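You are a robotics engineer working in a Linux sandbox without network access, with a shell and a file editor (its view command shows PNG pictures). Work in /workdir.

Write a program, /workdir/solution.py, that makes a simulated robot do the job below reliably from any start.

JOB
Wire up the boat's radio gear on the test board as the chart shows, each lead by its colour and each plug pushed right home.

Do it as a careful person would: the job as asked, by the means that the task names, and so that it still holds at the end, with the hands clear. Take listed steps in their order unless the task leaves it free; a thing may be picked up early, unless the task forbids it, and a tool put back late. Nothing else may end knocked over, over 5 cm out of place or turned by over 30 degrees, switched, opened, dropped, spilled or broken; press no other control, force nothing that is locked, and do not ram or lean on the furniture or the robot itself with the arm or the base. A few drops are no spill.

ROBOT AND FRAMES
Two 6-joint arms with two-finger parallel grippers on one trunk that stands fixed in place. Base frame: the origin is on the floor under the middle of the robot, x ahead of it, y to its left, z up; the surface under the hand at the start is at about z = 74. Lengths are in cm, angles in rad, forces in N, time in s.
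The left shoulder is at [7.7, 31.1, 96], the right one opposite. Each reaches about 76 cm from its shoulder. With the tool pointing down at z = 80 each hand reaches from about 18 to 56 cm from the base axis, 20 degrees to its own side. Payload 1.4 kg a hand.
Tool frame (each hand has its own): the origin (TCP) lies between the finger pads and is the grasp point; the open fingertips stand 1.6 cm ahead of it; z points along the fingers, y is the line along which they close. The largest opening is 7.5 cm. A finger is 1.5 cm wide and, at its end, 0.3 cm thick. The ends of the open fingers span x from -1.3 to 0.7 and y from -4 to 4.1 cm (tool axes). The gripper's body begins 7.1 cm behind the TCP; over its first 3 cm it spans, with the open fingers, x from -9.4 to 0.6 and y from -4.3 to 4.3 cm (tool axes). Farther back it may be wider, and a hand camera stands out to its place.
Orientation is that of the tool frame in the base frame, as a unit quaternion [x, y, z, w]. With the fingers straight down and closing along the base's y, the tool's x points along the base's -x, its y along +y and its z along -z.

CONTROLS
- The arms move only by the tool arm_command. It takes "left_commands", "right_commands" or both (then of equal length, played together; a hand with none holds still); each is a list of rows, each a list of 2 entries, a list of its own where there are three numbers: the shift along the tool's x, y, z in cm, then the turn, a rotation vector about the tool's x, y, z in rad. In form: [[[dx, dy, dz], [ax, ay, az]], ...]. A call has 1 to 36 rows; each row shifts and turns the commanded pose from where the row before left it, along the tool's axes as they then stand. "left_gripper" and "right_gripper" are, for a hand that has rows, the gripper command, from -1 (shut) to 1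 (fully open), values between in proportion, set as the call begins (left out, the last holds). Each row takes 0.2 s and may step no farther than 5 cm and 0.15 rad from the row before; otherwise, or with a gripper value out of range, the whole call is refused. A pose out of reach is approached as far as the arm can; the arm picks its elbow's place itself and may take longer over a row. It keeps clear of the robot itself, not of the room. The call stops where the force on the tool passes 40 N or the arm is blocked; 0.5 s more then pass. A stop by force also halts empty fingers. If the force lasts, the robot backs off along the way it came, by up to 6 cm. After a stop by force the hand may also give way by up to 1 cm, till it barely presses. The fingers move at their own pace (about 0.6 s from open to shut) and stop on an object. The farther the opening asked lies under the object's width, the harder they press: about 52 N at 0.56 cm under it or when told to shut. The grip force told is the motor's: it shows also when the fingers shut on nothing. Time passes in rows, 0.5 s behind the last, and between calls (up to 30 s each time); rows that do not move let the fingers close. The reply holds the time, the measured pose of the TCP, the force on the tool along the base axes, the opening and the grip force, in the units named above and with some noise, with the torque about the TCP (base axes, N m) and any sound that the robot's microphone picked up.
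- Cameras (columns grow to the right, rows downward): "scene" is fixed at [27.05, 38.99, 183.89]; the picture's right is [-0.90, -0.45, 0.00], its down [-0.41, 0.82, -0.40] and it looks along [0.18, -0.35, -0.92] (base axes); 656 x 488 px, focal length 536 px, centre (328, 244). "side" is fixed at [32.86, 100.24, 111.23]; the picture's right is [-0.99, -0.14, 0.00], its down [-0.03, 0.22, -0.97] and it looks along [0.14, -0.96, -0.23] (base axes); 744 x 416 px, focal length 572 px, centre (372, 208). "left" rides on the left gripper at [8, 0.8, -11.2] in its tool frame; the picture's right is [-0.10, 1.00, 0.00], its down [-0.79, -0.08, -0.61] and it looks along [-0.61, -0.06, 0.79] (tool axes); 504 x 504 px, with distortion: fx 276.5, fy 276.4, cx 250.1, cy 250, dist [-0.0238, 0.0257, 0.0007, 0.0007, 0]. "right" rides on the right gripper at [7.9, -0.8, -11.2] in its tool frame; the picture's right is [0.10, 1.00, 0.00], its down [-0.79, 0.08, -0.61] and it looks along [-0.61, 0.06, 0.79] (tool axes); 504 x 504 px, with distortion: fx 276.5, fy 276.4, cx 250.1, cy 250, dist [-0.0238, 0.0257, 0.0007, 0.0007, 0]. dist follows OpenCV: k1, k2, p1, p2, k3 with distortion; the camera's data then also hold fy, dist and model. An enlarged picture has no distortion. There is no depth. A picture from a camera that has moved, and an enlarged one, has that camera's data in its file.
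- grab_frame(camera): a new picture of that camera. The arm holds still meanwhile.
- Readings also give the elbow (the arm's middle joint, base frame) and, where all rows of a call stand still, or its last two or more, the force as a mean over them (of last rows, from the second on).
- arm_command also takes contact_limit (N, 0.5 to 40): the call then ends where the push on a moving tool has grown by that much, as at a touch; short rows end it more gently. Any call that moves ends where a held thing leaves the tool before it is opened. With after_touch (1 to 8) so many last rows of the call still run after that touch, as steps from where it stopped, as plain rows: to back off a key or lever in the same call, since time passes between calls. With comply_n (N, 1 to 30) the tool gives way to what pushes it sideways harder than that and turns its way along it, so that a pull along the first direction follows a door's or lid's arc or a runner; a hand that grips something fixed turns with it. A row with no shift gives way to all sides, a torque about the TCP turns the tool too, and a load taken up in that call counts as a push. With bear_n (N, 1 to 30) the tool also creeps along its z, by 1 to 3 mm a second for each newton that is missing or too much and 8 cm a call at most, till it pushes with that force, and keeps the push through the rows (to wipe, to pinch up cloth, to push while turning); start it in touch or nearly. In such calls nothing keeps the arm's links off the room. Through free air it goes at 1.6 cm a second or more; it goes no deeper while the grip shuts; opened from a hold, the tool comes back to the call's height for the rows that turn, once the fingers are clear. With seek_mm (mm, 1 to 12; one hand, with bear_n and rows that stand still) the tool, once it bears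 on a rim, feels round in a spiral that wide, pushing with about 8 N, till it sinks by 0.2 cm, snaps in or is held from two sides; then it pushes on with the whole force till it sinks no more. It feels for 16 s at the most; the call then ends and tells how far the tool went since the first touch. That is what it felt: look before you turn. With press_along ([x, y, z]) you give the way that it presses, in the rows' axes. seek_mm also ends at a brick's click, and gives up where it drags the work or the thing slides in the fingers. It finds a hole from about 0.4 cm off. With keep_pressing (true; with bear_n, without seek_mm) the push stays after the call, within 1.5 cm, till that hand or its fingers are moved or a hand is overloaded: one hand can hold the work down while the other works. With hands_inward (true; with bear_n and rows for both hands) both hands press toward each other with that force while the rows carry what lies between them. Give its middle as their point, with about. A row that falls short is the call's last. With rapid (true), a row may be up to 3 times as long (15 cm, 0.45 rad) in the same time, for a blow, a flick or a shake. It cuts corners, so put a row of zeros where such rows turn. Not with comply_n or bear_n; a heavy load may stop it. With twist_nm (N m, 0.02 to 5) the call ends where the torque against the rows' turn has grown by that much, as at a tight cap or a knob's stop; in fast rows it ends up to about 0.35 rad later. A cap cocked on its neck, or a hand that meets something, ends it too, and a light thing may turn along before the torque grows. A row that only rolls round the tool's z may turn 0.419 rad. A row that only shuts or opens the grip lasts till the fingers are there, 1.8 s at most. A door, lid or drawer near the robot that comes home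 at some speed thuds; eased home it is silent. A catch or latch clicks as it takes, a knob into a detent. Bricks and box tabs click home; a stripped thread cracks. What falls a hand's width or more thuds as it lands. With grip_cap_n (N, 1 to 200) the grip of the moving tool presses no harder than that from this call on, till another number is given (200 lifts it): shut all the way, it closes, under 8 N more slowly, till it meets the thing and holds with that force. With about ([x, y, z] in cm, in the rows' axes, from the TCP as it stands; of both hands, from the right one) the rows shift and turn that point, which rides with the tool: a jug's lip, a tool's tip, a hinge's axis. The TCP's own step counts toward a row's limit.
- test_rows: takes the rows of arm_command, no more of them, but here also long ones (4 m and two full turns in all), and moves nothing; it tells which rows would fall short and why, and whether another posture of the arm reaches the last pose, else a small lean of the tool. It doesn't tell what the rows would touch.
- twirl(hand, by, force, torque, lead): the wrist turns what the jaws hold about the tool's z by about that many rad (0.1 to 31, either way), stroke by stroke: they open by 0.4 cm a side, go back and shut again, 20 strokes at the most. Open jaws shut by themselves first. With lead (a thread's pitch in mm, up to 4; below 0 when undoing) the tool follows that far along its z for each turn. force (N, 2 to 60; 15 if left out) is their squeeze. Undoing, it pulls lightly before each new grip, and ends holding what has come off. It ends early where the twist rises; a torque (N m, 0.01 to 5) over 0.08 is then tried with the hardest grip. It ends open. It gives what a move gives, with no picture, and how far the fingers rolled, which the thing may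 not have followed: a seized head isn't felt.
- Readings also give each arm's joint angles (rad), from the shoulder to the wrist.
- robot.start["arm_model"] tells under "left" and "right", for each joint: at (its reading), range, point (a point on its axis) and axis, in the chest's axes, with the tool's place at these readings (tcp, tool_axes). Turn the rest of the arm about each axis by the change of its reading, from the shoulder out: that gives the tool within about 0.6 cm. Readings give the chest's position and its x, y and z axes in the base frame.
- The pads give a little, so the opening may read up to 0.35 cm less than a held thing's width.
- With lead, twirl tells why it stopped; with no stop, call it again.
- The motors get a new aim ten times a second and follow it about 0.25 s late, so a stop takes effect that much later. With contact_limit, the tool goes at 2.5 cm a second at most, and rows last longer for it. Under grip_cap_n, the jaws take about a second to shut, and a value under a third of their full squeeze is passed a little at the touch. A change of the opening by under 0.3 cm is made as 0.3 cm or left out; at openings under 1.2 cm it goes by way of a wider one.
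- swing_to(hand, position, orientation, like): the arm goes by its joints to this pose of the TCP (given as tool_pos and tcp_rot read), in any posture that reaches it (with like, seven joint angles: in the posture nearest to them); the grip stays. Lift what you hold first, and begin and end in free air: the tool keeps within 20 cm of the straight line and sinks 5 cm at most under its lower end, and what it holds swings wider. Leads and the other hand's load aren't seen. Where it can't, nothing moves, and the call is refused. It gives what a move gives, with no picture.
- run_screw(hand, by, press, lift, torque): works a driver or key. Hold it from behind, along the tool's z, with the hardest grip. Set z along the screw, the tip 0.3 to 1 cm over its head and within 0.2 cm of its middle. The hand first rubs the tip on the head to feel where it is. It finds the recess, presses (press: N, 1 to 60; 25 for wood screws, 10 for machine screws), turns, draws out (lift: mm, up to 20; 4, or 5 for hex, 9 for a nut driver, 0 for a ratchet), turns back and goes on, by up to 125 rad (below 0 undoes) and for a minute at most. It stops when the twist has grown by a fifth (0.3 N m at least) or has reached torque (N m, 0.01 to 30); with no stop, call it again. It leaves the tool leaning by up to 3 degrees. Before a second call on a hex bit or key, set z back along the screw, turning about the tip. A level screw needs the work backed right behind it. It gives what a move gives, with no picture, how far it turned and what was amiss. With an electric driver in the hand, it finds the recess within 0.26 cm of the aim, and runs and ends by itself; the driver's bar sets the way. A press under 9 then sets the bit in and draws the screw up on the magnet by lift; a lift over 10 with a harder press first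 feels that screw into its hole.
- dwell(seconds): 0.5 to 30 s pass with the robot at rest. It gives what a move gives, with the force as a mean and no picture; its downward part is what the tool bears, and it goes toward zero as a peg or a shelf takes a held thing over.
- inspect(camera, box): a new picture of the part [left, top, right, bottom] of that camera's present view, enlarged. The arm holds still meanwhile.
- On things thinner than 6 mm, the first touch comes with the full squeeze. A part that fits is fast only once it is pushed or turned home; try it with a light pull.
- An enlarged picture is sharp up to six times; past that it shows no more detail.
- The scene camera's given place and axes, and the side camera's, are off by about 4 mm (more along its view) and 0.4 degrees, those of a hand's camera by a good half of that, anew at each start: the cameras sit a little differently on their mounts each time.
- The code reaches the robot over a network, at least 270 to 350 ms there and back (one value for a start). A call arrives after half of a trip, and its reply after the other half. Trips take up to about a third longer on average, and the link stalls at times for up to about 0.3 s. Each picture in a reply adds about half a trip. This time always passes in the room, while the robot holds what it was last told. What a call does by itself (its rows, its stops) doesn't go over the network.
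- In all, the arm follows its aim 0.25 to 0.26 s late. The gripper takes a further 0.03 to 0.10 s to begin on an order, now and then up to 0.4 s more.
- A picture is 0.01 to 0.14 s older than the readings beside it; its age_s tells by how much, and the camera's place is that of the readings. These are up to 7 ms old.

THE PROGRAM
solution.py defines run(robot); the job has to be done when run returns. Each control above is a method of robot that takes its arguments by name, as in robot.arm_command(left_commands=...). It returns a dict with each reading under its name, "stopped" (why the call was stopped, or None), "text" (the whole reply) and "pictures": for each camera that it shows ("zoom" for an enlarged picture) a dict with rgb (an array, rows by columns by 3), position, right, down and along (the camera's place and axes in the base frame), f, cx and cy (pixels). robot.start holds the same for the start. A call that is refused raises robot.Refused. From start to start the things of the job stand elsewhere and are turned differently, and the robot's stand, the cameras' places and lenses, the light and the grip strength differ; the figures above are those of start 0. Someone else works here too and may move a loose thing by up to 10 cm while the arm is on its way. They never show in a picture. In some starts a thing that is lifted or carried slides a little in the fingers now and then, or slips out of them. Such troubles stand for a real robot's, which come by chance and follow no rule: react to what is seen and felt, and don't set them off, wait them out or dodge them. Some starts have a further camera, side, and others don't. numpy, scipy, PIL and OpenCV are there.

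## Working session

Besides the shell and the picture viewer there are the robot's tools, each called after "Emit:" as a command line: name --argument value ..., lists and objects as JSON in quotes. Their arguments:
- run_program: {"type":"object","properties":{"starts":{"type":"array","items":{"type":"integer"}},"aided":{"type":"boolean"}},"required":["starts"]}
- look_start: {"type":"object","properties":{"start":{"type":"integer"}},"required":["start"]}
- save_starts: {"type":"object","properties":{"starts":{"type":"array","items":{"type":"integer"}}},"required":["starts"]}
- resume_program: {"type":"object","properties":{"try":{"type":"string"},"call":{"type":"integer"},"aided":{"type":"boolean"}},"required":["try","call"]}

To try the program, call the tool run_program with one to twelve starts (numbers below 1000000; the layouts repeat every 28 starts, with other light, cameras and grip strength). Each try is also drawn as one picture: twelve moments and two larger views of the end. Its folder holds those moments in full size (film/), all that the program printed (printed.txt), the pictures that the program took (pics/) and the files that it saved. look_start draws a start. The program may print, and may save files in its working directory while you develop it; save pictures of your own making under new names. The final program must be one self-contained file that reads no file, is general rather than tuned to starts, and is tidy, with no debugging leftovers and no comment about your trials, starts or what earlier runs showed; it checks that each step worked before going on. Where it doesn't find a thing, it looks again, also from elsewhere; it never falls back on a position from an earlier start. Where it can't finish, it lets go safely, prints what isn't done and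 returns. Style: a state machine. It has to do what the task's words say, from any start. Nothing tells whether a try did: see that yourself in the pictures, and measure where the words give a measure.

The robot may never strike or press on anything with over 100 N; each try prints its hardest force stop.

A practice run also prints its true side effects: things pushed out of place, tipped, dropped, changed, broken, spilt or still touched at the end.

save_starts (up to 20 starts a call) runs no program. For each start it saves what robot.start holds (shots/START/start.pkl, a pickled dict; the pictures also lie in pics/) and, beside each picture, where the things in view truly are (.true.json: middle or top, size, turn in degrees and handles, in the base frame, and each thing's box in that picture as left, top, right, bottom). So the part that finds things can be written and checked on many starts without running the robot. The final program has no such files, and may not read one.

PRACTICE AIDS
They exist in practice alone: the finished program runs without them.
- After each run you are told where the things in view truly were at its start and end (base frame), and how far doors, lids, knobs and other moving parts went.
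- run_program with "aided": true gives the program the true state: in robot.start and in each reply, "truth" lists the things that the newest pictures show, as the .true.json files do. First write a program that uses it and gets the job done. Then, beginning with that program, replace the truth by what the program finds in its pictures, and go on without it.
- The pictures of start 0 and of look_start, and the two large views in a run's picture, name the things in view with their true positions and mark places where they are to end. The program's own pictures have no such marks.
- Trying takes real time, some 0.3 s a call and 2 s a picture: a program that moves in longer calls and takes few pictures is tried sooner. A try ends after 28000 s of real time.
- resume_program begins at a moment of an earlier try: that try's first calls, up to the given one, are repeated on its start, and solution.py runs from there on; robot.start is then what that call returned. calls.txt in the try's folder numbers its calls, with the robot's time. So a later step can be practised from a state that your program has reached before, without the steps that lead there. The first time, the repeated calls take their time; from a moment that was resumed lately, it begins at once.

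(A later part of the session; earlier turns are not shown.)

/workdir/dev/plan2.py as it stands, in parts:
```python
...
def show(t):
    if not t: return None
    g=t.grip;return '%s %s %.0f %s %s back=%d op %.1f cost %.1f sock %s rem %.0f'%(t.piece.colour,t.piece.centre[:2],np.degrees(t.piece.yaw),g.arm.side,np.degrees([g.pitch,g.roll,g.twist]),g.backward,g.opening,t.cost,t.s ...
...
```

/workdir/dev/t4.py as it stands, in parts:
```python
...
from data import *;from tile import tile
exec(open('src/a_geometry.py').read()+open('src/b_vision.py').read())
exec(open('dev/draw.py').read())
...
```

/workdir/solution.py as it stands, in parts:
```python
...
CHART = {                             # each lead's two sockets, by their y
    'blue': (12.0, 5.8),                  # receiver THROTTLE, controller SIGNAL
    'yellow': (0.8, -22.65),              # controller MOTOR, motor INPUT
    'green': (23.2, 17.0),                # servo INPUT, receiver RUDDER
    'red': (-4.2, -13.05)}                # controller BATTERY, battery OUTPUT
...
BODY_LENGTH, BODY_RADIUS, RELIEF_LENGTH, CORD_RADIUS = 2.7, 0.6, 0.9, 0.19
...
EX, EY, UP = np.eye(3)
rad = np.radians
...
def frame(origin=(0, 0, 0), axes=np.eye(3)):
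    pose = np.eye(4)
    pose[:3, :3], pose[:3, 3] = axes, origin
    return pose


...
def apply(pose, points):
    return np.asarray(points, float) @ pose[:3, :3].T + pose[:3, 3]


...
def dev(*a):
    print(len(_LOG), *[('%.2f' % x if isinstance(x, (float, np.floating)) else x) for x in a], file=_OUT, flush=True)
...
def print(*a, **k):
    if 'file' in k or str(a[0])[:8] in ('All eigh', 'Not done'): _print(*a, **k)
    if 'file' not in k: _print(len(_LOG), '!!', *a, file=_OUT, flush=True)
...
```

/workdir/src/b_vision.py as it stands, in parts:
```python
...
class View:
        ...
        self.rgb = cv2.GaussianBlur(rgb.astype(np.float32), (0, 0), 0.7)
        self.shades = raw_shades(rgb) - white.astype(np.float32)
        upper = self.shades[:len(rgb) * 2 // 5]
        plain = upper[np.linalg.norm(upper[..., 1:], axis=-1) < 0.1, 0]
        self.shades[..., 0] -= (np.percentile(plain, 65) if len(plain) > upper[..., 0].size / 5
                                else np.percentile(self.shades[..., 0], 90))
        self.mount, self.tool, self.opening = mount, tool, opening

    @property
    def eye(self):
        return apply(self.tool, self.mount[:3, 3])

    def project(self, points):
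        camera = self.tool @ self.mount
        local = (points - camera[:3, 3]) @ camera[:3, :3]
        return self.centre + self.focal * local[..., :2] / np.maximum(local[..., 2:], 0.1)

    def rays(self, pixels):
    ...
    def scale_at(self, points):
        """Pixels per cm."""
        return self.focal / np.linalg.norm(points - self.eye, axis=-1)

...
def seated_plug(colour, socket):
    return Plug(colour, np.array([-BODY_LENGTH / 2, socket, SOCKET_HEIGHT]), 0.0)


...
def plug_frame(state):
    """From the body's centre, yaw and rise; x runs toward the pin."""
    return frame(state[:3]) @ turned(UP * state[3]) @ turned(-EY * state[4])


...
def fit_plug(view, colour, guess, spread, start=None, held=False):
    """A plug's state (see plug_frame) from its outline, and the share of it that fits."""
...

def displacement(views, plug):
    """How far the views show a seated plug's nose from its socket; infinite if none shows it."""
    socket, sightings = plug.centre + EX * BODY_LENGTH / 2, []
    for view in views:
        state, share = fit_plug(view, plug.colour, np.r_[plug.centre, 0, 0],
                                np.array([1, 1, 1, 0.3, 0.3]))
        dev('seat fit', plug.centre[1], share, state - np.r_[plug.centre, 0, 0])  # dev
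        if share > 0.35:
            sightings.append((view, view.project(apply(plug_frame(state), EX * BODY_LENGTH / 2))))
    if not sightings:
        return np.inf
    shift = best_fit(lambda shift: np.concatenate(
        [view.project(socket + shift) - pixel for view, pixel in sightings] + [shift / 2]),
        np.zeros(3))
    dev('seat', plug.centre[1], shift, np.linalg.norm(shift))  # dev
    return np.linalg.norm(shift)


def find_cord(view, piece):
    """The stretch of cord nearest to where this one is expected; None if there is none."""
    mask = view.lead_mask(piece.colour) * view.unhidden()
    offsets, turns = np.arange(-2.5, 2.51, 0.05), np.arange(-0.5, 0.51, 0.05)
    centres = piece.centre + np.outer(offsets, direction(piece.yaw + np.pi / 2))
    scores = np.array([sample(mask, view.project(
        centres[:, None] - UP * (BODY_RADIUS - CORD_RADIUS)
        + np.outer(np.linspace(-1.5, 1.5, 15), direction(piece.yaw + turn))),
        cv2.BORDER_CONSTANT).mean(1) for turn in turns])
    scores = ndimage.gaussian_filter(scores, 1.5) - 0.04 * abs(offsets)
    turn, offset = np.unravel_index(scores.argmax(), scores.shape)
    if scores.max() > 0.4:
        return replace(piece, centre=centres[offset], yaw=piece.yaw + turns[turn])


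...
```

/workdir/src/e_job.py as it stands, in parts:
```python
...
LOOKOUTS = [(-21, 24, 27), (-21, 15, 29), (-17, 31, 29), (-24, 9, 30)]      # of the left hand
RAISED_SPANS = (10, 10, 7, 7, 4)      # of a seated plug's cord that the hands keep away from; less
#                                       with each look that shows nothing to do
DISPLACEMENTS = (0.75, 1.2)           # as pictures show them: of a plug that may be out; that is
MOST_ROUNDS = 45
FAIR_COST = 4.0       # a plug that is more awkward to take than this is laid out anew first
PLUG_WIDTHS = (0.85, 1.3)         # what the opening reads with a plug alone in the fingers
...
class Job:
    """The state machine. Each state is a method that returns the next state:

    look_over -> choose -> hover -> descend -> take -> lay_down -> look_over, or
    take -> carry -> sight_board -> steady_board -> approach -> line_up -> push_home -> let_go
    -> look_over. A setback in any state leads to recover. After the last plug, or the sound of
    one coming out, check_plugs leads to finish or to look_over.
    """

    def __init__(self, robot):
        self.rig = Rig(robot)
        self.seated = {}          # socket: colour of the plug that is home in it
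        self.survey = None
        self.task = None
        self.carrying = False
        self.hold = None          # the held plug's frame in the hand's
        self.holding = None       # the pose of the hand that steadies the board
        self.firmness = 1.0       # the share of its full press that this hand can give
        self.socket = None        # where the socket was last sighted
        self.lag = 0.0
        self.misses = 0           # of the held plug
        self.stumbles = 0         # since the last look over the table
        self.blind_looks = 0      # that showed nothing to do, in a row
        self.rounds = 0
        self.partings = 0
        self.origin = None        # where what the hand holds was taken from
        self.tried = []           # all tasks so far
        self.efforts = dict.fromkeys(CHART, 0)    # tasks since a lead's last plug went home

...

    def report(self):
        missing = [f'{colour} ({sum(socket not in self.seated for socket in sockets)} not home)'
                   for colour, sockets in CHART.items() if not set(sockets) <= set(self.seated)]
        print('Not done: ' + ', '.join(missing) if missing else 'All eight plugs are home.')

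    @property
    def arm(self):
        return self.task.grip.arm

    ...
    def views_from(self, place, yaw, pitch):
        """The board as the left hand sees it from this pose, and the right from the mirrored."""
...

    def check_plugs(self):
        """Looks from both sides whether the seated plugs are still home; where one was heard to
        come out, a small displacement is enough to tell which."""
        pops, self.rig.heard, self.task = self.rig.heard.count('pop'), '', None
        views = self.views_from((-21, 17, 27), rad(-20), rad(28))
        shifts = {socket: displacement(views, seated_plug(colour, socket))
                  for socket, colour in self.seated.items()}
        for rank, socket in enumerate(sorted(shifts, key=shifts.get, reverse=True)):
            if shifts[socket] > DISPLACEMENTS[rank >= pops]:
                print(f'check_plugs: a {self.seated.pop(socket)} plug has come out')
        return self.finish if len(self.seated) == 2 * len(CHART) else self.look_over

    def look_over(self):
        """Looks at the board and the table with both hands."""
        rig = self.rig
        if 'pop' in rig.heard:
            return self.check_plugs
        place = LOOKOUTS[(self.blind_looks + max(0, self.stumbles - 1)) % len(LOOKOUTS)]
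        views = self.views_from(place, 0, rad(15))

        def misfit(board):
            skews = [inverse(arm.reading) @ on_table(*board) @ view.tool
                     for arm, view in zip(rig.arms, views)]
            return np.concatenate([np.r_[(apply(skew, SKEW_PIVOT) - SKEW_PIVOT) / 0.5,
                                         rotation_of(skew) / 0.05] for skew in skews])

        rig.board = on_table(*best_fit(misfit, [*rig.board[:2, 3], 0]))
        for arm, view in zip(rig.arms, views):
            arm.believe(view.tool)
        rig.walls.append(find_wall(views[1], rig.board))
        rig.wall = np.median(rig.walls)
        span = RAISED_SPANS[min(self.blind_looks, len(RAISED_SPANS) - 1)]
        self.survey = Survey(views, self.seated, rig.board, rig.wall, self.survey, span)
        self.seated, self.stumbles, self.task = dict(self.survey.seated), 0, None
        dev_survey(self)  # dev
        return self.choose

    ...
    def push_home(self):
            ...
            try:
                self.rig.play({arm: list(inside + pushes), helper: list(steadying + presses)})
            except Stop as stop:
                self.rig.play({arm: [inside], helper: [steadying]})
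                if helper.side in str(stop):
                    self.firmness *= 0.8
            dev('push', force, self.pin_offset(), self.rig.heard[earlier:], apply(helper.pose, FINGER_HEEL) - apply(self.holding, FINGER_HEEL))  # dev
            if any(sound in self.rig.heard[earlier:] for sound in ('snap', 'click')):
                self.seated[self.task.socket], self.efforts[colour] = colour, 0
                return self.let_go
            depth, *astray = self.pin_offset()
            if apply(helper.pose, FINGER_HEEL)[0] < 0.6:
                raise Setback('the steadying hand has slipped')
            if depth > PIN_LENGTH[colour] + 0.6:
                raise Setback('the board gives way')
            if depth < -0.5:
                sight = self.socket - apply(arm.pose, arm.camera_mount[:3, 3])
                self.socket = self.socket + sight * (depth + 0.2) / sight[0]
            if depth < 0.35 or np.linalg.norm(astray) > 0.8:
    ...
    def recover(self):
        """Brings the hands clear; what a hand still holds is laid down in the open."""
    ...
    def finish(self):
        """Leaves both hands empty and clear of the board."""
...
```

```bash
cd /workdir && python - <<'E'
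import re
p='src/b_vision.py';s=open(p).read()
a=s.index('def displacement(');b=s.index('def find_cord(')
s=s[:a]+'''def displacement(views, plug):
    """How far a seated plug's nose is from its socket, in the view that faces it most squarely;
    infinite if it does not show."""
    view = min(views, key=lambda view: abs(view.eye[1] - plug.centre[1]))
    state, share = fit_plug(view, plug.colour, np.r_[plug.centre, 0, 0],
                            np.array([1, 1, 1, 0.3, 0.3]))
    nose, socket = [apply(pose, EX * BODY_LENGTH / 2)
                    for pose in (plug_frame(state), frame(plug.centre))]
    shift = np.linalg.norm(view.project(nose) - view.project(socket)) / view.scale_at(socket)
    dev('seat', plug.centre[1], share, shift)  # dev
    return shift if share > 0.3 else np.inf


'''+s[b:]
open(p,'w').write(s)
p='src/e_job.py';s=open(p).read()
s=s.replace('''RAISED_SPANS = (10, 10, 7, 7, 4)      # of a seated plug's cord that the hands keep away from; less
#                                       with each look that shows nothing to do
DISPLACEMENTS = (0.75, 1.2)           # as pictures show them: of a plug that may be out; that is
MOST_ROUNDS = 45
''','''# How much of a seated plug's cord the hands keep away from, by the looks that showed nothing to do.
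RAISED_SPANS = (10, 10, 7, 7, 4)
MOST_DISPLACEMENT = 0.6           # of a plug that is home, as a picture shows it
MOST_ROUNDS = 45
''')
s=s.replace('''    -> look_over. A setback in any state leads to recover. After the last plug, or the sound of
    one coming out, check_plugs leads to finish or to look_over.
''','''    -> look_over, and after the last plug let_go -> check_plugs -> finish.
    A setback in any state leads to recover.
''')
s=s.replace('''        self.survey = None
        self.task = None
''','''        self.askew = set()        # sockets whose plugs did not look home at the last check
        self.survey = None
        self.task = None
''')
a=s.index('    def report(self)');b=s.index('    @property\n    def arm(')
s=s[:a]+'''    def report(self):
        home = set(self.seated) - self.askew
        missing = [f'{colour} ({len(set(sockets) - home)} not home)'
                   for colour, sockets in CHART.items() if set(sockets) - home]
        print('Not done: ' + ', '.join(missing) if missing else 'All eight plugs are home.')

'''+s[b:]
a=s.index('    def check_plugs(self)');b=s.index('    def look_over(')
s=s[:a]+'''    def check_plugs(self):
        """Looks whether all plugs are still square in their sockets."""
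        self.task = None
        views = self.views_from((-21, 17, 27), rad(-20), rad(28))
        self.askew = {socket for socket, colour in self.seated.items()
                      if displacement(views, seated_plug(colour, socket)) > MOST_DISPLACEMENT}
        return self.look_over if self.askew else self.finish

'''+s[b:]
s=s.replace('''        if 'pop' in rig.heard:
            return self.check_plugs
''','')
s=s.replace('''                self.seated[self.task.socket], self.efforts[colour] = colour, 0
''','''                self.seated[self.task.socket], self.efforts[colour] = colour, 0
                self.askew.discard(self.task.socket)
''')
open(p,'w').write(s)
E
cat src/c_arms.py; ./build.sh final; awk 'length>100' solution.py; ./build.sh
```

```text
# ---------------------------------------------------------------------------- the arms
class Setback(Exception):
    """A step did not work; the job lets go, looks again and goes on."""


class Stop(Setback):
    """The robot ended a move because it met too much force."""


class Arm:
    """One arm. Poses are in the board's frame and corrected for the error of the readings."""

    def __init__(self, rig, side):
        self.rig, self.side = rig, side
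        self.skew = np.eye(4)                 # from the hand as read to the hand as it is
        self.aim = self.joints
        self.opening = FULL_OPENING
        self.white = None
        self.camera_shifts = [np.zeros(3)]    # estimates of the camera's place on its mount
        self.camera_mount = inverse(self.reading) @ self.camera_of(rig.reply['pictures'][side])
        self.lens = rig.reply['pictures'][side]

    @staticmethod
    def camera_of(picture):
        return frame(picture['position'],
                     np.stack([picture['right'], picture['down'], picture['along']], 1))

    @property
    def joints(self):
        return np.delete(np.array(self.rig.reply[self.side + '_joint angles'], float), 2)

    @property
    def reading(self):
        return frame(self.rig.reply[self.side + '_tool_pos'],
                     Rotation.from_quat(self.rig.reply[self.side + '_tcp_rot']).as_matrix())

    @property
    def pose(self):
        return inverse(self.rig.board) @ self.reading @ self.skew

    @property
    def width(self):
        return self.rig.reply[self.side + '_grip_width']

    @property
    def support(self):
        """The upward force on the hand."""
        return self.rig.reply[self.side + '_contact_force'][2]

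    @property
    def trailing(self):
        """How far the hand is from its aim."""
        return np.linalg.norm((tool_pose(self.side, self.aim) - self.reading)[:3, 3])

    def solve(self, pose):
        return joints_for(self.side, self.rig.board @ pose @ inverse(self.skew))

    def room_before_stand(self, reading):
        """How much nearer the robot lets the camera come to its own stand."""
        x, y, z = (reading @ self.camera_mount)[:3, 3]
        beyond = np.array([x - max(0, 2.5 - abs(y) / 5), z]) - STAND_CORNER
        return np.linalg.norm(beyond.clip(0)) - 5.4

    def margin(self, *poses):
        """The least room in these poses: of the joints, of the camera before the stand, and
        of the hand beside the wall."""
        margins = []
        for pose in poses:
            stand = self.room_before_stand(self.rig.board @ pose @ inverse(self.skew))
            sides = apply(self.rig.board @ pose, HAND_EXTREMES[:, :3])[:, 1] - HAND_EXTREMES[:, 3]
            margins += [joint_margin(self.solve(pose)), (stand + 0.7) / 10,
                        (sides.min() - self.rig.wall + 0.5) / 10]
        return min(margins)

    def lag_at(self, pose):
        """What to add to the aim to make up for falling short of this pose."""
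        return np.clip(self.solve(pose) - joints_for(self.side, self.reading), -0.1, 0.1)

    def push(self, pose, tool_point, force):
        return deflection(self.side, self.solve(pose), tool_point, self.rig.board[:3, :3] @ force)

    def swing(self, pose):
        """Goes by the joints through free air."""
        joints = np.clip(self.solve(pose), JOINT_MIN + 0.03, JOINT_MAX - 0.03)
        goal = tool_pose(self.side, joints)
        self.rig.call('swing_to', hand=self.side, position=goal[:3, 3].tolist(),
                      orientation=Rotation.from_matrix(goal[:3, :3]).as_quat().tolist(),
                      like=np.insert(joints, 2, 0).tolist())
        self.aim = joints

    def track(self, poses, step=3.0, lag=0.0):
        """Aims, row by row, along straight lines from the present aim through the poses;
        step is the rows' length, for all lines or for each."""
        last = inverse(self.rig.board) @ tool_pose(self.side, self.aim - lag) @ self.skew
        aims = []
        for pose, length in zip(poses, np.broadcast_to(step, len(poses))):
            move = inverse(last) @ pose
            count = int(max(np.linalg.norm(move[:3, 3]), np.linalg.norm(rotation_of(move)) * 25)
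                        / length) + 1
            aims += [np.clip(self.solve(between(last, pose, (row + 1) / count)) + lag,
                             JOINT_MIN + 0.01, JOINT_MAX - 0.01) for row in range(count)]
            last = pose
        return aims

    def move(self, *poses, step=3.0, lag=0.0, rest=2):
        aims = self.track(poses, step, lag)
        self.rig.play({self: aims + aims[-1:] * rest})

    def tow(self, poses, most_lag, least_lag=0.0):
        """Moves in short legs, as long as the hand trails its aim by an amount between these."""
        aims = self.track(poses, 2.2)
        for first in range(0, len(aims), 3):
            if self.trailing < least_lag:
                return
            self.rig.play({self: aims[first:first + 3]})
            dev('tow', self.trailing, self.pose[:3, 3].round(0), self.rig.reply[self.side + '_contact_force'])  # dev
            if self.trailing > most_lag:
                self.aim = self.joints
                raise Setback('the lead is caught')

    def set_opening(self, opening):
        self.opening = opening
        self.rig.play({self: [self.aim] * 4})

    def box_round(self, points, radius):
        """The square part of the camera's picture that shows these points and what is near."""
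        local = apply(inverse(self.pose @ self.camera_mount), points)
        scales = self.lens['f'] / local[:, 2:].clip(1)
        low = ((local[:, :2] - radius) * scales).min(0)
        high = ((local[:, :2] + radius) * scales).max(0)
        half, size = min(max(high - low) / 2, 240), np.array(self.lens['rgb'].shape[1::-1])
        middle = np.clip([self.lens['cx'], self.lens['cy']] + (low + high) / 2, half, size - half)
        return np.r_[middle - half, middle + half].round().astype(int).tolist()

    def look(self, points=None, radius=None):
        """A picture from the hand's camera: all of it, or what lies round these points."""
        if points is None:
            picture = self.rig.call('grab_frame', camera=self.side)['pictures'][self.side]
        else:
            box = self.box_round(points, radius)
            picture = self.rig.call('inspect', camera=self.side, box=box)['pictures']['zoom']
        if self.white is None:
            self.white = table_shade(picture['rgb'])
        mount = inverse(self.reading) @ self.camera_of(picture)
        view = View(picture, mount, self.pose, self.width, self.white)
        shift = camera_shift(view) if points is not None and self.width > 2 else None
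        dev('camera shift', shift) if self.width > 2 else 0  # dev
        if shift is not None and np.linalg.norm(shift) < 0.55:
            self.camera_shifts.append(shift)
        view.mount = frame(np.median(self.camera_shifts, 0)) @ mount
        return view

    def believe(self, pose):
        """Takes the hand to be at this pose."""
        self.skew = inverse(self.reading) @ self.rig.board @ pose


class Rig:
    """The robot: its newest readings, both arms, and where the board stands before it."""

    def __init__(self, robot):
        self.robot, self.reply = robot, robot.start
        self.heard = ''
        self.board = on_table(50, -5, 0)      # a first guess, to aim the cameras by
        self.walls = []                       # each look's estimate of the right-hand wall's y
        self.wall = -np.inf
        self.arms = [Arm(self, side) for side in SIDES]

    def other(self, arm):
        return self.arms[arm is self.arms[0]]

    def call(self, control, **arguments):
        try:
            reply = getattr(self.robot, control)(**arguments)
        except self.robot.Refused as refusal:
            raise Setback(f'{control} was refused: {refusal}') from refusal
        self.heard += str(reply.get('heard') or '')
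        if 'left_tool_pos' in reply:
            self.reply = reply
        if reply.get('stopped'):
            for arm in self.arms:
                arm.aim = arm.joints
            raise Stop(f'{control} stopped: {reply["stopped"]}')
        return reply

    def play(self, tracks):
        """Plays equally long lists of joint aims, one for each moving arm."""
        rows = {arm: [] for arm in tracks}
        poses = {arm: [tool_pose(arm.side, aim) for aim in [arm.aim] + aims]
                 for arm, aims in tracks.items()}
        for index in range(len(next(iter(tracks.values())))):
            pairs = {arm: path[index:index + 2] for arm, path in poses.items()}
            moves = [inverse(start) @ end for start, end in pairs.values()]
            count = int(max(max(np.linalg.norm(move[:3, 3]) / 4.8,
                                np.linalg.norm(rotation_of(move)) / 0.145) for move in moves)) + 1
            for (arm, pair), part in product(pairs.items(), range(count)):
                move = inverse(between(*pair, part / count)) @ between(*pair, (part + 1) / count)
                rows[arm].append([move[:3, 3].tolist(), rotation_of(move).tolist()])
        for arm, aims in tracks.items():
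            arm.aim = aims[-1]
        for first in range(0, len(next(iter(rows.values()))), 36):
            arguments = {}
            for arm in tracks:
                arguments[arm.side + '_commands'] = rows[arm][first:first + 36]
                arguments[arm.side + '_gripper'] = 2 * arm.opening / FULL_OPENING - 1
            self.call('arm_command', **arguments)
```

Emit:
run_program --starts '[199,200,209,210,212,216,217,220,221,201,196,198]'

```text
start 199: the program ran to its end; ended at 879 s after 427 calls; force stops 0; side effects: none; picture: runs/051_start199/film.png
truly, at the start (base frame, cm): green lead middle [57.5, 28.6, 74.2]; green plug middle [39.4, 25.9, 74.6], turned 98.0 degrees; green plug middle [75.6, 31.2, 74.6], turned -82.0 degrees; blue lead middle [45.4, -6.4, 74.2]; blue plug middle [45.2, 11.9, 74.6], turned 1.0 degrees; blue plug middle [45.6, -24.7, 74.6], turned -179.0 degrees; yellow lead middle [40.3, -1.7, 74.2]; yellow plug middle [40.9, 18.8, 74.6], turned -2.0 degrees; yellow plug middle [39.8, -22.3, 74.6], turned 178.0 degrees; red lead middle [58.7, -31.5, 74.2]; red plug middle [41.5, -36.9, 74.6], turned 107.0 degrees; red plug middle [76.0, -26.2, 74.6], turned -73.0 degrees; radio test board middle [54.7, -3.3, 80.2], turned -88.0 degrees; scrap tray middle [38.5, 41.0, 75.4], turned -90.0 degrees
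truly, at the end (base frame, cm): green lead middle [38.2, 16.8, 76.0]; green plug middle [48.3, 13.2, 77.7], turned -85.0 degrees; green plug middle [47.8, 19.4, 77.7], turned -86.0 degrees; blue lead middle [40.5, 7.8, 76.0]; blue plug middle [49.1, 2.1, 77.7], turned -86.0 degrees; blue plug middle [48.6, 8.3, 77.7], turned -85.0 degrees; yellow lead middle [40.8, -14.8, 75.6]; yellow plug middle [49.3, -2.9, 77.7], turned -85.0 degrees; yellow plug middle [50.8, -26.3, 77.7], turned -87.0 degrees; red lead middle [40.6, -13.1, 76.1]; red plug middle [49.7, -7.9, 77.7], turned 90.0 degrees; red plug middle [50.4, -16.7, 77.7], turned -87.0 degrees; scrap tray middle [38.5, 41.0, 75.4], turned -90.0 degrees; motor clamp middle [36.8, 57.0, 74.5], turned -95.0 degrees; thumb nut middle [42.3, 57.0, 74.8], turned 0.0 degrees; launch hull middle [52.0, 55.0, 79.0], turned -90.0 degrees
All eight plugs are home.

start 200: the program ran to its end; ended at 759 s after 375 calls; force stops 0; side effects: none; picture: runs/051_start200/film.png
truly, at the start (base frame, cm): green lead middle [53.8, 19.8, 74.2]; green plug middle [35.5, 20.0, 74.6], turned 89.0 degrees; green plug middle [72.1, 19.5, 74.6], turned -91.0 degrees; blue lead middle [37.2, -9.4, 74.2]; blue plug middle [37.9, 8.9, 74.6], turned -2.0 degrees; blue plug middle [36.6, -27.7, 74.6], turned 178.0 degrees; yellow lead middle [31.3, -16.0, 74.2]; yellow plug middle [31.8, 4.6, 74.6], turned -1.0 degrees; yellow plug middle [31.0, -36.5, 74.6], turned 179.0 degrees; red lead middle [53.8, -36.6, 74.2]; red plug middle [35.8, -35.8, 74.6], turned 88.0 degrees; red plug middle [71.9, -37.3, 74.6], turned -92.0 degrees; radio test board middle [52.4, -10.2, 80.3], turned -89.0 degrees; scrap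 tray middle [33.5, 31.0, 75.4], turned -90.0 degrees
truly, at the end (base frame, cm): green lead middle [35.9, 10.7, 76.0]; green plug middle [45.6, 6.8, 77.7], turned -92.0 degrees; green plug middle [46.0, 13.0, 77.7], turned -93.0 degrees; blue lead middle [37.4, 2.3, 76.1]; blue plug middle [45.2, -4.4, 77.7], turned -93.0 degrees; blue plug middle [45.5, 1.8, 77.7], turned -92.0 degrees; yellow lead middle [35.0, -20.1, 75.9]; yellow plug middle [44.8, -9.4, 77.7], turned -92.0 degrees; yellow plug middle [43.8, -32.9, 77.7], turned -92.0 degrees; red lead middle [35.0, -20.2, 76.3]; red plug middle [44.6, -14.4, 77.7], turned -95.0 degrees; red plug middle [44.2, -23.2, 77.7], turned 87.0 degrees; scrap tray middle [33.5, 31.0, 75.4], turned -90.0 degrees; motor clamp middle [31.8, 47.0, 74.5], turned -95.0 degrees; thumb nut middle [37.3, 47.0, 74.8], turned 0.0 degrees; launch hull middle [47.0, 45.0, 79.0], turned -90.0 degrees
All eight plugs are home.

start 209: the program ran to its end; ended at 867 s after 419 calls; force stops 1, the hardest at 40 N; side effects: none; picture: runs/051_start209/film.png
truly, at the start (base frame, cm): green lead middle [53.4, 33.9, 74.2]; green plug middle [35.3, 36.3, 74.6], turned 82.0 degrees; green plug middle [71.5, 31.4, 74.6], turned -98.0 degrees; blue lead middle [46.6, 0.5, 74.2]; blue plug middle [48.3, 18.7, 74.6], turned -5.0 degrees; blue plug middle [44.9, -17.7, 74.6], turned 175.0 degrees; yellow lead middle [37.6, 7.7, 74.2]; yellow plug middle [38.5, 28.2, 74.6], turned -3.0 degrees; yellow plug middle [36.7, -12.9, 74.6], turned 177.0 degrees; red lead middle [61.8, -30.1, 74.2]; red plug middle [43.9, -27.6, 74.6], turned 82.0 degrees; red plug middle [79.7, -32.7, 74.6], turned -98.0 degrees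; radio test board middle [58.5, 3.9, 80.2], turned -94.0 degrees; scrap tray middle [38.5, 46.0, 75.4], turned -90.0 degrees
truly, at the end (base frame, cm): green lead middle [44.3, 24.0, 76.1]; green plug middle [53.7, 21.3, 77.7], turned 89.0 degrees; green plug middle [54.2, 27.5, 77.7], turned 85.0 degrees; blue lead middle [43.3, 14.6, 75.9]; blue plug middle [53.3, 16.4, 77.7], turned -95.0 degrees; blue plug middle [52.8, 10.2, 77.7], turned -94.0 degrees; yellow lead middle [42.2, -5.5, 75.7]; yellow plug middle [52.2, 5.2, 77.7], turned -93.0 degrees; yellow plug middle [50.4, -18.2, 77.7], turned -94.0 degrees; red lead middle [42.2, -2.8, 76.0]; red plug middle [51.8, 0.2, 77.7], turned -94.0 degrees; red plug middle [51.2, -8.6, 77.8], turned -91.0 degrees; scrap tray middle [38.5, 46.0, 75.4], turned -90.0 degrees; motor clamp middle [36.8, 62.0, 74.5], turned -95.0 degrees; thumb nut middle [42.3, 62.0, 74.8], turned 0.0 degrees; launch hull middle [52.0, 60.0, 79.0], turned -90.0 degrees
All eight plugs are home.

start 210: the program ran to its end; ended at 1001 s after 468 calls; force stops 1, the hardest at 40 N; side effects: none; picture: runs/051_start210/film.png
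truly, at the start (base frame, cm): green lead middle [55.0, 13.8, 74.2]; green plug middle [36.7, 13.8, 74.6], turned 90.0 degrees; green plug middle [73.3, 13.7, 74.6], turned -90.0 degrees; blue lead middle [42.5, -11.9, 74.2]; blue plug middle [42.8, 6.4, 74.6], turned -1.0 degrees; blue plug middle [42.3, -30.2, 74.6], turned 179.0 degrees; yellow lead middle [37.9, -20.8, 74.2]; yellow plug middle [39.7, -0.4, 74.6], turned -5.0 degrees; yellow plug middle [36.1, -41.3, 74.6], turned 175.0 degrees; red lead middle [58.9, -49.9, 74.2]; red plug middle [41.4, -54.4, 74.6], turned 104.0 degrees; red plug middle [76.4, -45.6, 74.6], turned -76.0 degrees; radio test board middle [55.4, -13.8, 80.2], turned -101.0 degrees; scrap tray middle [38.5, 26.0, 75.4], turned -90.0 degrees
truly, at the end (base frame, cm): green lead middle [43.5, 8.1, 75.8]; green plug middle [52.5, 4.0, 77.7], turned -100.0 degrees; green plug middle [53.7, 10.1, 77.7], turned -101.0 degrees; blue lead middle [43.4, 0.5, 76.0]; blue plug middle [50.5, -7.0, 77.7], turned -101.0 degrees; blue plug middle [51.6, -0.9, 77.7], turned -100.0 degrees; yellow lead middle [38.1, -21.5, 75.7]; yellow plug middle [49.3, -11.9, 77.7], turned -100.0 degrees; yellow plug middle [45.0, -35.0, 77.7], turned -100.0 degrees; red lead middle [38.1, -20.5, 76.3]; red plug middle [48.4, -16.8, 77.7], turned 79.0 degrees; red plug middle [46.8, -25.4, 77.7], turned 80.0 degrees; motor clamp middle [36.8, 42.0, 74.5], turned -95.0 degrees; scrap tray middle [38.5, 26.0, 75.4], turned -90.0 degrees; thumb nut middle [42.3, 42.0, 74.8], turned 0.0 degrees; launch hull middle [52.0, 40.0, 79.0], turned -90.0 degrees
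All eight plugs are home.

start 212: the program ran to its end; ended at 985 s after 456 calls; force stops 0; side effects: none; picture: runs/051_start212/film.png
truly, at the start (base frame, cm): green lead middle [59.1, 26.1, 74.2]; green plug middle [40.8, 25.7, 74.6], turned 91.0 degrees; green plug middle [77.3, 26.3, 74.6], turned -89.0 degrees; blue lead middle [41.8, 0.1, 74.2]; blue plug middle [42.7, 18.4, 74.6], turned -3.0 degrees; blue plug middle [41.0, -18.1, 74.6], turned 177.0 degrees; yellow lead middle [36.2, -3.3, 74.2]; yellow plug middle [38.8, 17.1, 74.6], turned -7.0 degrees; yellow plug middle [33.8, -23.7, 74.6], turned 173.0 degrees; red lead middle [55.2, -28.1, 74.2]; red plug middle [37.4, -30.7, 74.6], turned 97.0 degrees; radio test board middle [53.5, -1.6, 80.4], turned -96.0 degrees; scrap tray middle [38.5, 41.0, 75.4], turned -90.0 degrees
truly, at the end (base frame, cm): green lead middle [38.0, 16.4, 76.0]; green plug middle [46.3, 15.8, 77.7], turned -96.0 degrees; green plug middle [46.9, 22.0, 77.7], turned 84.0 degrees; blue lead middle [35.6, 8.7, 75.9]; blue plug middle [45.8, 10.9, 77.7], turned -96.0 degrees; blue plug middle [45.1, 4.7, 77.7], turned -95.0 degrees; yellow lead middle [34.1, -10.6, 75.7]; yellow plug middle [44.4, -0.3, 77.7], turned -95.0 degrees; yellow plug middle [42.0, -23.6, 77.7], turned -96.0 degrees; red lead middle [34.4, -8.9, 76.3]; red plug middle [43.9, -5.1, 77.7], turned -89.0 degrees; red plug middle [43.0, -14.0, 77.7], turned 84.0 degrees; scrap tray middle [38.5, 41.0, 75.4], turned -90.0 degrees; motor clamp middle [36.8, 57.0, 74.5], turned -95.0 degrees; thumb nut middle [42.3, 57.0, 74.8], turned 0.0 degrees; launch hull middle [52.0, 55.0, 79.0], turned -90.0 degrees
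All eight plugs are home.

start 216: the program ran to its end; ended at 899 s after 428 calls; force stops 0; side effects: none; picture: runs/051_start216/film.png
truly, at the start (base frame, cm): green lead middle [54.0, 14.3, 74.2]; green plug middle [35.8, 12.7, 74.6], turned 95.0 degrees; green plug middle [72.2, 15.9, 74.6], turned -85.0 degrees; blue lead middle [43.4, -8.6, 74.2]; blue plug middle [43.4, 9.7, 74.6], turned 0.0 degrees; blue plug middle [43.4, -26.9, 74.6], turned 180.0 degrees; yellow lead middle [38.6, -16.1, 74.2]; yellow plug middle [34.5, 4.1, 74.6], turned 12.0 degrees; yellow plug middle [42.8, -36.2, 74.6], turned -168.0 degrees; red lead middle [61.2, -47.8, 74.2]; red plug middle [43.4, -51.0, 74.6], turned 100.0 degrees; red plug middle [79.0, -44.9, 74.6], turned -80.0 degrees; scrap tray middle [38.5, 26.0, 75.4], turned -90.0 degrees; radio test board middle [54.9, -14.2, 80.2], turned -83.0 degrees
truly, at the end (base frame, cm): green lead middle [36.6, 3.5, 75.8]; green plug middle [46.6, 1.8, 77.7], turned -83.0 degrees; green plug middle [45.9, 8.0, 77.7], turned -83.0 degrees; blue lead middle [37.9, -7.5, 76.4]; blue plug middle [47.3, -3.1, 77.7], turned 99.0 degrees; blue plug middle [48.1, -9.3, 77.7], turned -82.0 degrees; yellow lead middle [40.8, -26.7, 75.8]; yellow plug middle [48.5, -14.3, 77.7], turned -82.0 degrees; yellow plug middle [51.5, -37.6, 77.7], turned -82.0 degrees; red lead middle [40.3, -24.2, 75.9]; red plug middle [49.2, -19.2, 77.7], turned -82.0 degrees; red plug middle [50.3, -27.9, 77.7], turned -83.0 degrees; motor clamp middle [36.8, 42.0, 74.5], turned -95.0 degrees; scrap tray middle [38.5, 26.0, 75.4], turned -90.0 degrees; thumb nut middle [42.3, 42.0, 74.8], turned 0.0 degrees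; launch hull middle [52.0, 40.0, 79.0], turned -90.0 degrees
All eight plugs are home.

start 217: the program ran to its end; ended at 829 s after 394 calls; force stops 1, the hardest at 40 N; side effects: none; picture: runs/051_start217/film.png
truly, at the start (base frame, cm): green lead middle [48.0, 25.9, 74.2]; green plug middle [29.7, 26.3, 74.6], turned 89.0 degrees; green plug middle [66.3, 25.4, 74.6], turned -91.0 degrees; blue lead middle [37.8, -3.1, 74.2]; blue plug middle [36.6, 15.1, 74.6], turned 4.0 degrees; blue plug middle [39.0, -21.4, 74.6], turned -176.0 degrees; yellow lead middle [29.2, -7.5, 74.2]; yellow plug middle [29.9, 13.1, 74.6], turned -2.0 degrees; yellow plug middle [28.5, -28.0, 74.6], turned 178.0 degrees; red lead middle [53.9, -33.7, 74.2]; red plug middle [35.9, -35.5, 74.6], turned 96.0 degrees; red plug middle [71.8, -31.7, 74.6], turned -84.0 degrees; radio test board middle [50.2, -7.7, 80.3], turned -97.0 degrees; scrap tray middle [33.5, 36.0, 75.4], turned -90.0 degrees
truly, at the end (base frame, cm): green lead middle [36.7, 15.3, 76.1]; green plug middle [45.9, 10.1, 77.7], turned 75.0 degrees; green plug middle [46.9, 16.2, 77.7], turned -100.0 degrees; blue lead middle [36.9, 6.7, 76.0]; blue plug middle [44.0, -0.9, 77.7], turned -100.0 degrees; blue plug middle [45.0, 5.2, 77.7], turned -100.0 degrees; yellow lead middle [31.9, -15.4, 75.8]; yellow plug middle [42.9, -5.8, 77.7], turned -99.0 degrees; yellow plug middle [38.9, -29.0, 77.7], turned -99.0 degrees; red lead middle [32.3, -14.3, 76.2]; red plug middle [42.0, -10.7, 77.7], turned -100.0 degrees; red plug middle [40.5, -19.4, 77.8], turned 86.0 degrees; scrap tray middle [33.5, 36.0, 75.4], turned -90.0 degrees; launch hull middle [47.0, 50.0,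 79.0], turned -90.0 degrees
All eight plugs are home.

start 220: the program ran to its end; ended at 1127 s after 558 calls; force stops 0; side effects: none; picture: runs/051_start220/film.png
truly, at the start (base frame, cm): green lead middle [56.6, 29.0, 74.2]; green plug middle [38.5, 31.7, 74.6], turned 81.0 degrees; green plug middle [74.7, 26.2, 74.6], turned -99.0 degrees; blue lead middle [41.6, 3.8, 74.2]; blue plug middle [42.0, 22.1, 74.6], turned -1.0 degrees; blue plug middle [41.3, -14.5, 74.6], turned 179.0 degrees; yellow lead middle [37.2, 1.3, 74.2]; yellow plug middle [36.5, 21.8, 74.6], turned 2.0 degrees; yellow plug middle [38.0, -19.3, 74.6], turned -178.0 degrees; red lead middle [56.7, -29.4, 74.3]; red plug middle [38.6, -28.2, 74.6], turned 87.0 degrees; scrap tray middle [38.5, 41.0, 75.4], turned -90.0 degrees; motor clamp middle [36.8, 57.0, 74.5], turned -95.0 degrees; thumb nut middle [42.3, 57.0, 74.8], turned 0.0 degrees; radio test board middle [52.1, -2.9, 80.2], turned -87.0 degrees; launch hull middle [52.0, 55.0, 79.0], turned -90.0 degrees
truly, at the end (base frame, cm): green lead middle [35.2, 16.8, 75.9]; green plug middle [45.2, 13.8, 77.7], turned -86.0 degrees; green plug middle [44.9, 20.0, 77.7], turned -88.0 degrees; blue lead middle [37.2, 2.4, 76.1]; blue plug middle [45.7, 2.6, 77.7], turned -87.0 degrees; blue plug middle [45.4, 8.8, 77.7], turned -87.0 degrees; yellow lead middle [37.1, -14.4, 75.7]; yellow plug middle [45.7, -2.4, 77.7], turned -87.0 degrees; yellow plug middle [46.9, -25.8, 77.7], turned -88.0 degrees; red lead middle [36.9, -12.2, 76.1]; red plug middle [46.0, -7.4, 77.7], turned 93.0 degrees; red plug middle [46.4, -16.2, 77.7], turned -83.0 degrees; scrap tray middle [38.5, 41.0, 75.4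], turned -90.0 degrees; motor clamp middle [36.8, 57.0, 74.5], turned -95.0 degrees; thumb nut middle [42.3, 57.0, 74.8], turned 0.0 degrees; launch hull middle [52.0, 55.0, 79.0], turned -90.0 degrees
All eight plugs are home.

start 221: the program ran to its end; ended at 1616 s after 788 calls; force stops 2, the hardest at 94 N; side effects: rg green a is still touched; rg green lead is still touched; picture: runs/051_start221/film.png
truly, at the start (base frame, cm): green lead middle [61.5, 25.1, 74.3]; green plug middle [43.2, 25.1, 74.6], turned 90.0 degrees; green plug middle [79.8, 25.2, 74.6], turned -90.0 degrees; blue lead middle [38.9, -11.1, 74.2]; blue plug middle [35.1, 6.8, 74.6], turned 12.0 degrees; blue plug middle [42.7, -29.0, 74.6], turned -168.0 degrees; yellow lead middle [34.5, 6.7, 74.2]; yellow plug middle [35.0, 27.3, 74.6], turned -1.0 degrees; yellow plug middle [34.2, -13.9, 74.6], turned 179.0 degrees; red lead middle [51.1, -34.9, 74.2]; red plug middle [33.1, -32.4, 74.6], turned 82.0 degrees; red plug middle [68.9, -37.5, 74.6], turned -98.0 degrees; radio test board middle [54.4, 0.7, 80.4], turned -91.0 degrees; scrap tray middle [33.5, 41.0, 75.4], turned -90.0 degrees
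truly, at the end (base frame, cm): green lead middle [26.4, 37.2, 97.5]; green plug middle [30.3, 41.7, 100.9], turned -24.0 degrees; green plug middle [28.4, 38.1, 88.0], turned 153.0 degrees; blue lead middle [44.1, 14.9, 76.6]; blue plug middle [52.2, 7.8, 77.7], turned -99.0 degrees; blue plug middle [53.0, 13.9, 77.7], turned -99.0 degrees; yellow lead middle [41.5, -5.9, 75.8]; yellow plug middle [51.1, 2.9, 77.7], turned -100.0 degrees; yellow plug middle [47.4, -20.3, 77.7], turned -99.0 degrees; red lead middle [40.5, -3.9, 75.9]; red plug middle [50.3, -2.0, 77.7], turned -99.0 degrees; red plug middle [48.9, -10.7, 77.7], turned -99.0 degrees; scrap tray middle [33.5, 41.0, 75.4], turned -90.0 degrees; motor clamp middle [31.8, 57.0, 74.5], turned -95.0 degrees; thumb nut middle [37.3, 57.0, 74.8], turned 0.0 degrees; launch hull middle [47.0, 55.0, 79.0], turned -90.0 degrees
Not done: green (2 not home)

start 201: the program ran to its end; ended at 846 s after 391 calls; force stops 0; side effects: none; picture: runs/051_start201/film.png
truly, at the start (base frame, cm): green lead middle [51.5, 23.7, 74.2]; green plug middle [33.2, 23.4, 74.6], turned 91.0 degrees; green plug middle [69.8, 23.9, 74.6], turned -89.0 degrees; blue lead middle [36.3, -9.6, 74.2]; blue plug middle [36.4, 8.7, 74.6], turned 0.0 degrees; blue plug middle [36.2, -27.9, 74.6], turned 180.0 degrees; yellow lead middle [43.9, -1.1, 74.2]; yellow plug middle [45.1, 19.5, 74.6], turned -3.0 degrees; yellow plug middle [42.8, -21.6, 74.6], turned 177.0 degrees; red lead middle [56.8, -32.2, 74.3]; red plug middle [38.9, -34.2, 74.6], turned 96.0 degrees; radio test board middle [55.4, -4.9, 80.3], turned -93.0 degrees; scrap tray middle [33.5, 36.0, 75.4], turned -90.0 degrees
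truly, at the end (base frame, cm): green lead middle [40.8, 17.1, 76.0]; green plug middle [50.4, 12.4, 77.7], turned -93.0 degrees; green plug middle [50.6, 18.7, 77.7], turned -94.0 degrees; blue lead middle [41.8, 8.0, 76.0]; blue plug middle [49.7, 1.3, 77.7], turned -94.0 degrees; blue plug middle [50.1, 7.5, 77.7], turned -93.0 degrees; yellow lead middle [39.2, -14.6, 75.8]; yellow plug middle [49.1, -3.7, 77.7], turned -92.0 degrees; yellow plug middle [47.8, -27.2, 77.7], turned -94.0 degrees; red lead middle [39.2, -12.4, 75.7]; red plug middle [48.9, -8.7, 77.7], turned -93.0 degrees; red plug middle [48.4, -17.5, 77.7], turned -93.0 degrees; scrap tray middle [33.5, 36.0, 75.4], turned -90.0 degrees; motor clamp middle [31.8, 52.0, 74.5], turned -95.0 degrees; thumb nut middle [37.3, 52.0, 74.8], turned 0.0 degrees; launch hull middle [47.0, 50.0, 79.0], turned -90.0 degrees
All eight plugs are home.

start 196: the program ran to its end; ended at 972 s after 490 calls; force stops 0; side effects: none; picture: runs/051_start196/film.png
truly, at the start (base frame, cm): green lead middle [55.2, 24.0, 74.2]; green plug middle [37.0, 25.7, 74.6], turned 85.0 degrees; green plug middle [73.4, 22.2, 74.6], turned -96.0 degrees; blue lead middle [44.8, -0.6, 74.2]; blue plug middle [45.1, 17.7, 74.6], turned -1.0 degrees; blue plug middle [44.6, -18.9, 74.6], turned 179.0 degrees; yellow lead middle [37.0, -0.7, 74.2]; yellow plug middle [39.1, 19.8, 74.6], turned -6.0 degrees; yellow plug middle [35.1, -21.1, 74.6], turned 174.0 degrees; red lead middle [55.1, -35.0, 74.2]; red plug middle [37.4, -31.5, 74.6], turned 78.0 degrees; red plug middle [72.8, -38.7, 74.6], turned -102.0 degrees; radio test board middle [55.9, -2.4, 80.3], turned -83.0 degrees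; scrap tray middle [38.5, 41.0, 75.4], turned -90.0 degrees
truly, at the end (base frame, cm): green lead middle [34.0, 13.0, 76.0]; green plug middle [43.9, 12.9, 77.7], turned -80.0 degrees; green plug middle [42.5, 18.9, 77.7], turned 100.0 degrees; blue lead middle [40.5, -1.8, 77.0]; blue plug middle [46.3, 1.9, 77.7], turned -77.0 degrees; blue plug middle [44.9, 8.0, 77.7], turned -77.0 degrees; yellow lead middle [40.9, -16.8, 76.1]; yellow plug middle [47.2, -3.0, 77.7], turned 102.0 degrees; yellow plug middle [52.3, -25.9, 77.7], turned 101.0 degrees; red lead middle [39.9, -14.1, 75.8]; red plug middle [48.3, -7.9, 77.7], turned -77.0 degrees; red plug middle [50.2, -16.5, 77.7], turned -76.0 degrees; scrap tray middle [38.5, 41.0, 75.4], turned -90.0 degrees; motor clamp middle [36.8, 57.0, 74.5], turned -95.0 degrees; thumb nut middle [42.3, 57.0, 74.8], turned 0.0 degrees; launch hull middle [52.0, 55.0, 79.0], turned -90.0 degrees
All eight plugs are home.

start 198: the program ran to its end; ended at 815 s after 400 calls; force stops 0; side effects: none; picture: runs/051_start198/film.png
truly, at the start (base frame, cm): green lead middle [58.7, 15.1, 74.2]; green plug middle [40.5, 17.2, 74.6], turned 83.0 degrees; blue lead middle [34.9, -18.2, 74.3]; blue plug middle [26.4, -2.3, 74.6], turned 27.0 degrees; blue plug middle [38.0, -35.1, 74.6], turned 173.0 degrees; yellow lead middle [31.5, -14.1, 74.2]; yellow plug middle [35.6, 4.7, 74.6], turned 19.0 degrees; yellow plug middle [29.9, -32.3, 74.6], turned -143.0 degrees; red lead middle [54.0, -51.2, 74.2]; red plug middle [36.3, -54.5, 74.6], turned 100.0 degrees; red plug middle [71.8, -48.1, 74.6], turned -80.0 degrees; radio test board middle [53.1, -15.7, 80.2], turned -88.0 degrees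; scrap tray middle [33.5, 26.0, 75.4], turned -90.0 degrees
truly, at the end (base frame, cm): green lead middle [36.4, 3.9, 76.2]; green plug middle [46.3, 1.1, 77.7], turned 88.0 degrees; green plug middle [46.1, 7.3, 77.7], turned -96.0 degrees; blue lead middle [38.2, -4.2, 76.0]; blue plug middle [46.8, -10.1, 77.7], turned -88.0 degrees; blue plug middle [46.5, -3.9, 77.7], turned -88.0 degrees; yellow lead middle [37.9, -26.5, 75.6]; yellow plug middle [46.8, -15.1, 77.7], turned -88.0 degrees; yellow plug middle [47.6, -38.6, 77.6], turned -88.0 degrees; red lead middle [37.7, -24.3, 75.8]; red plug middle [46.9, -20.1, 77.7], turned -88.0 degrees; red plug middle [47.3, -28.9, 77.7], turned -87.0 degrees; motor clamp middle [31.8, 42.0, 74.5], turned -95.0 degrees; scrap tray middle [33.5, 26.0, 75.4], turned -90.0 degrees; thumb nut middle [37.3, 42.0, 74.8], turned 0.0 degrees; launch hull middle [47.0, 40.0, 79.0], turned -90.0 degrees
All eight plugs are home.
```

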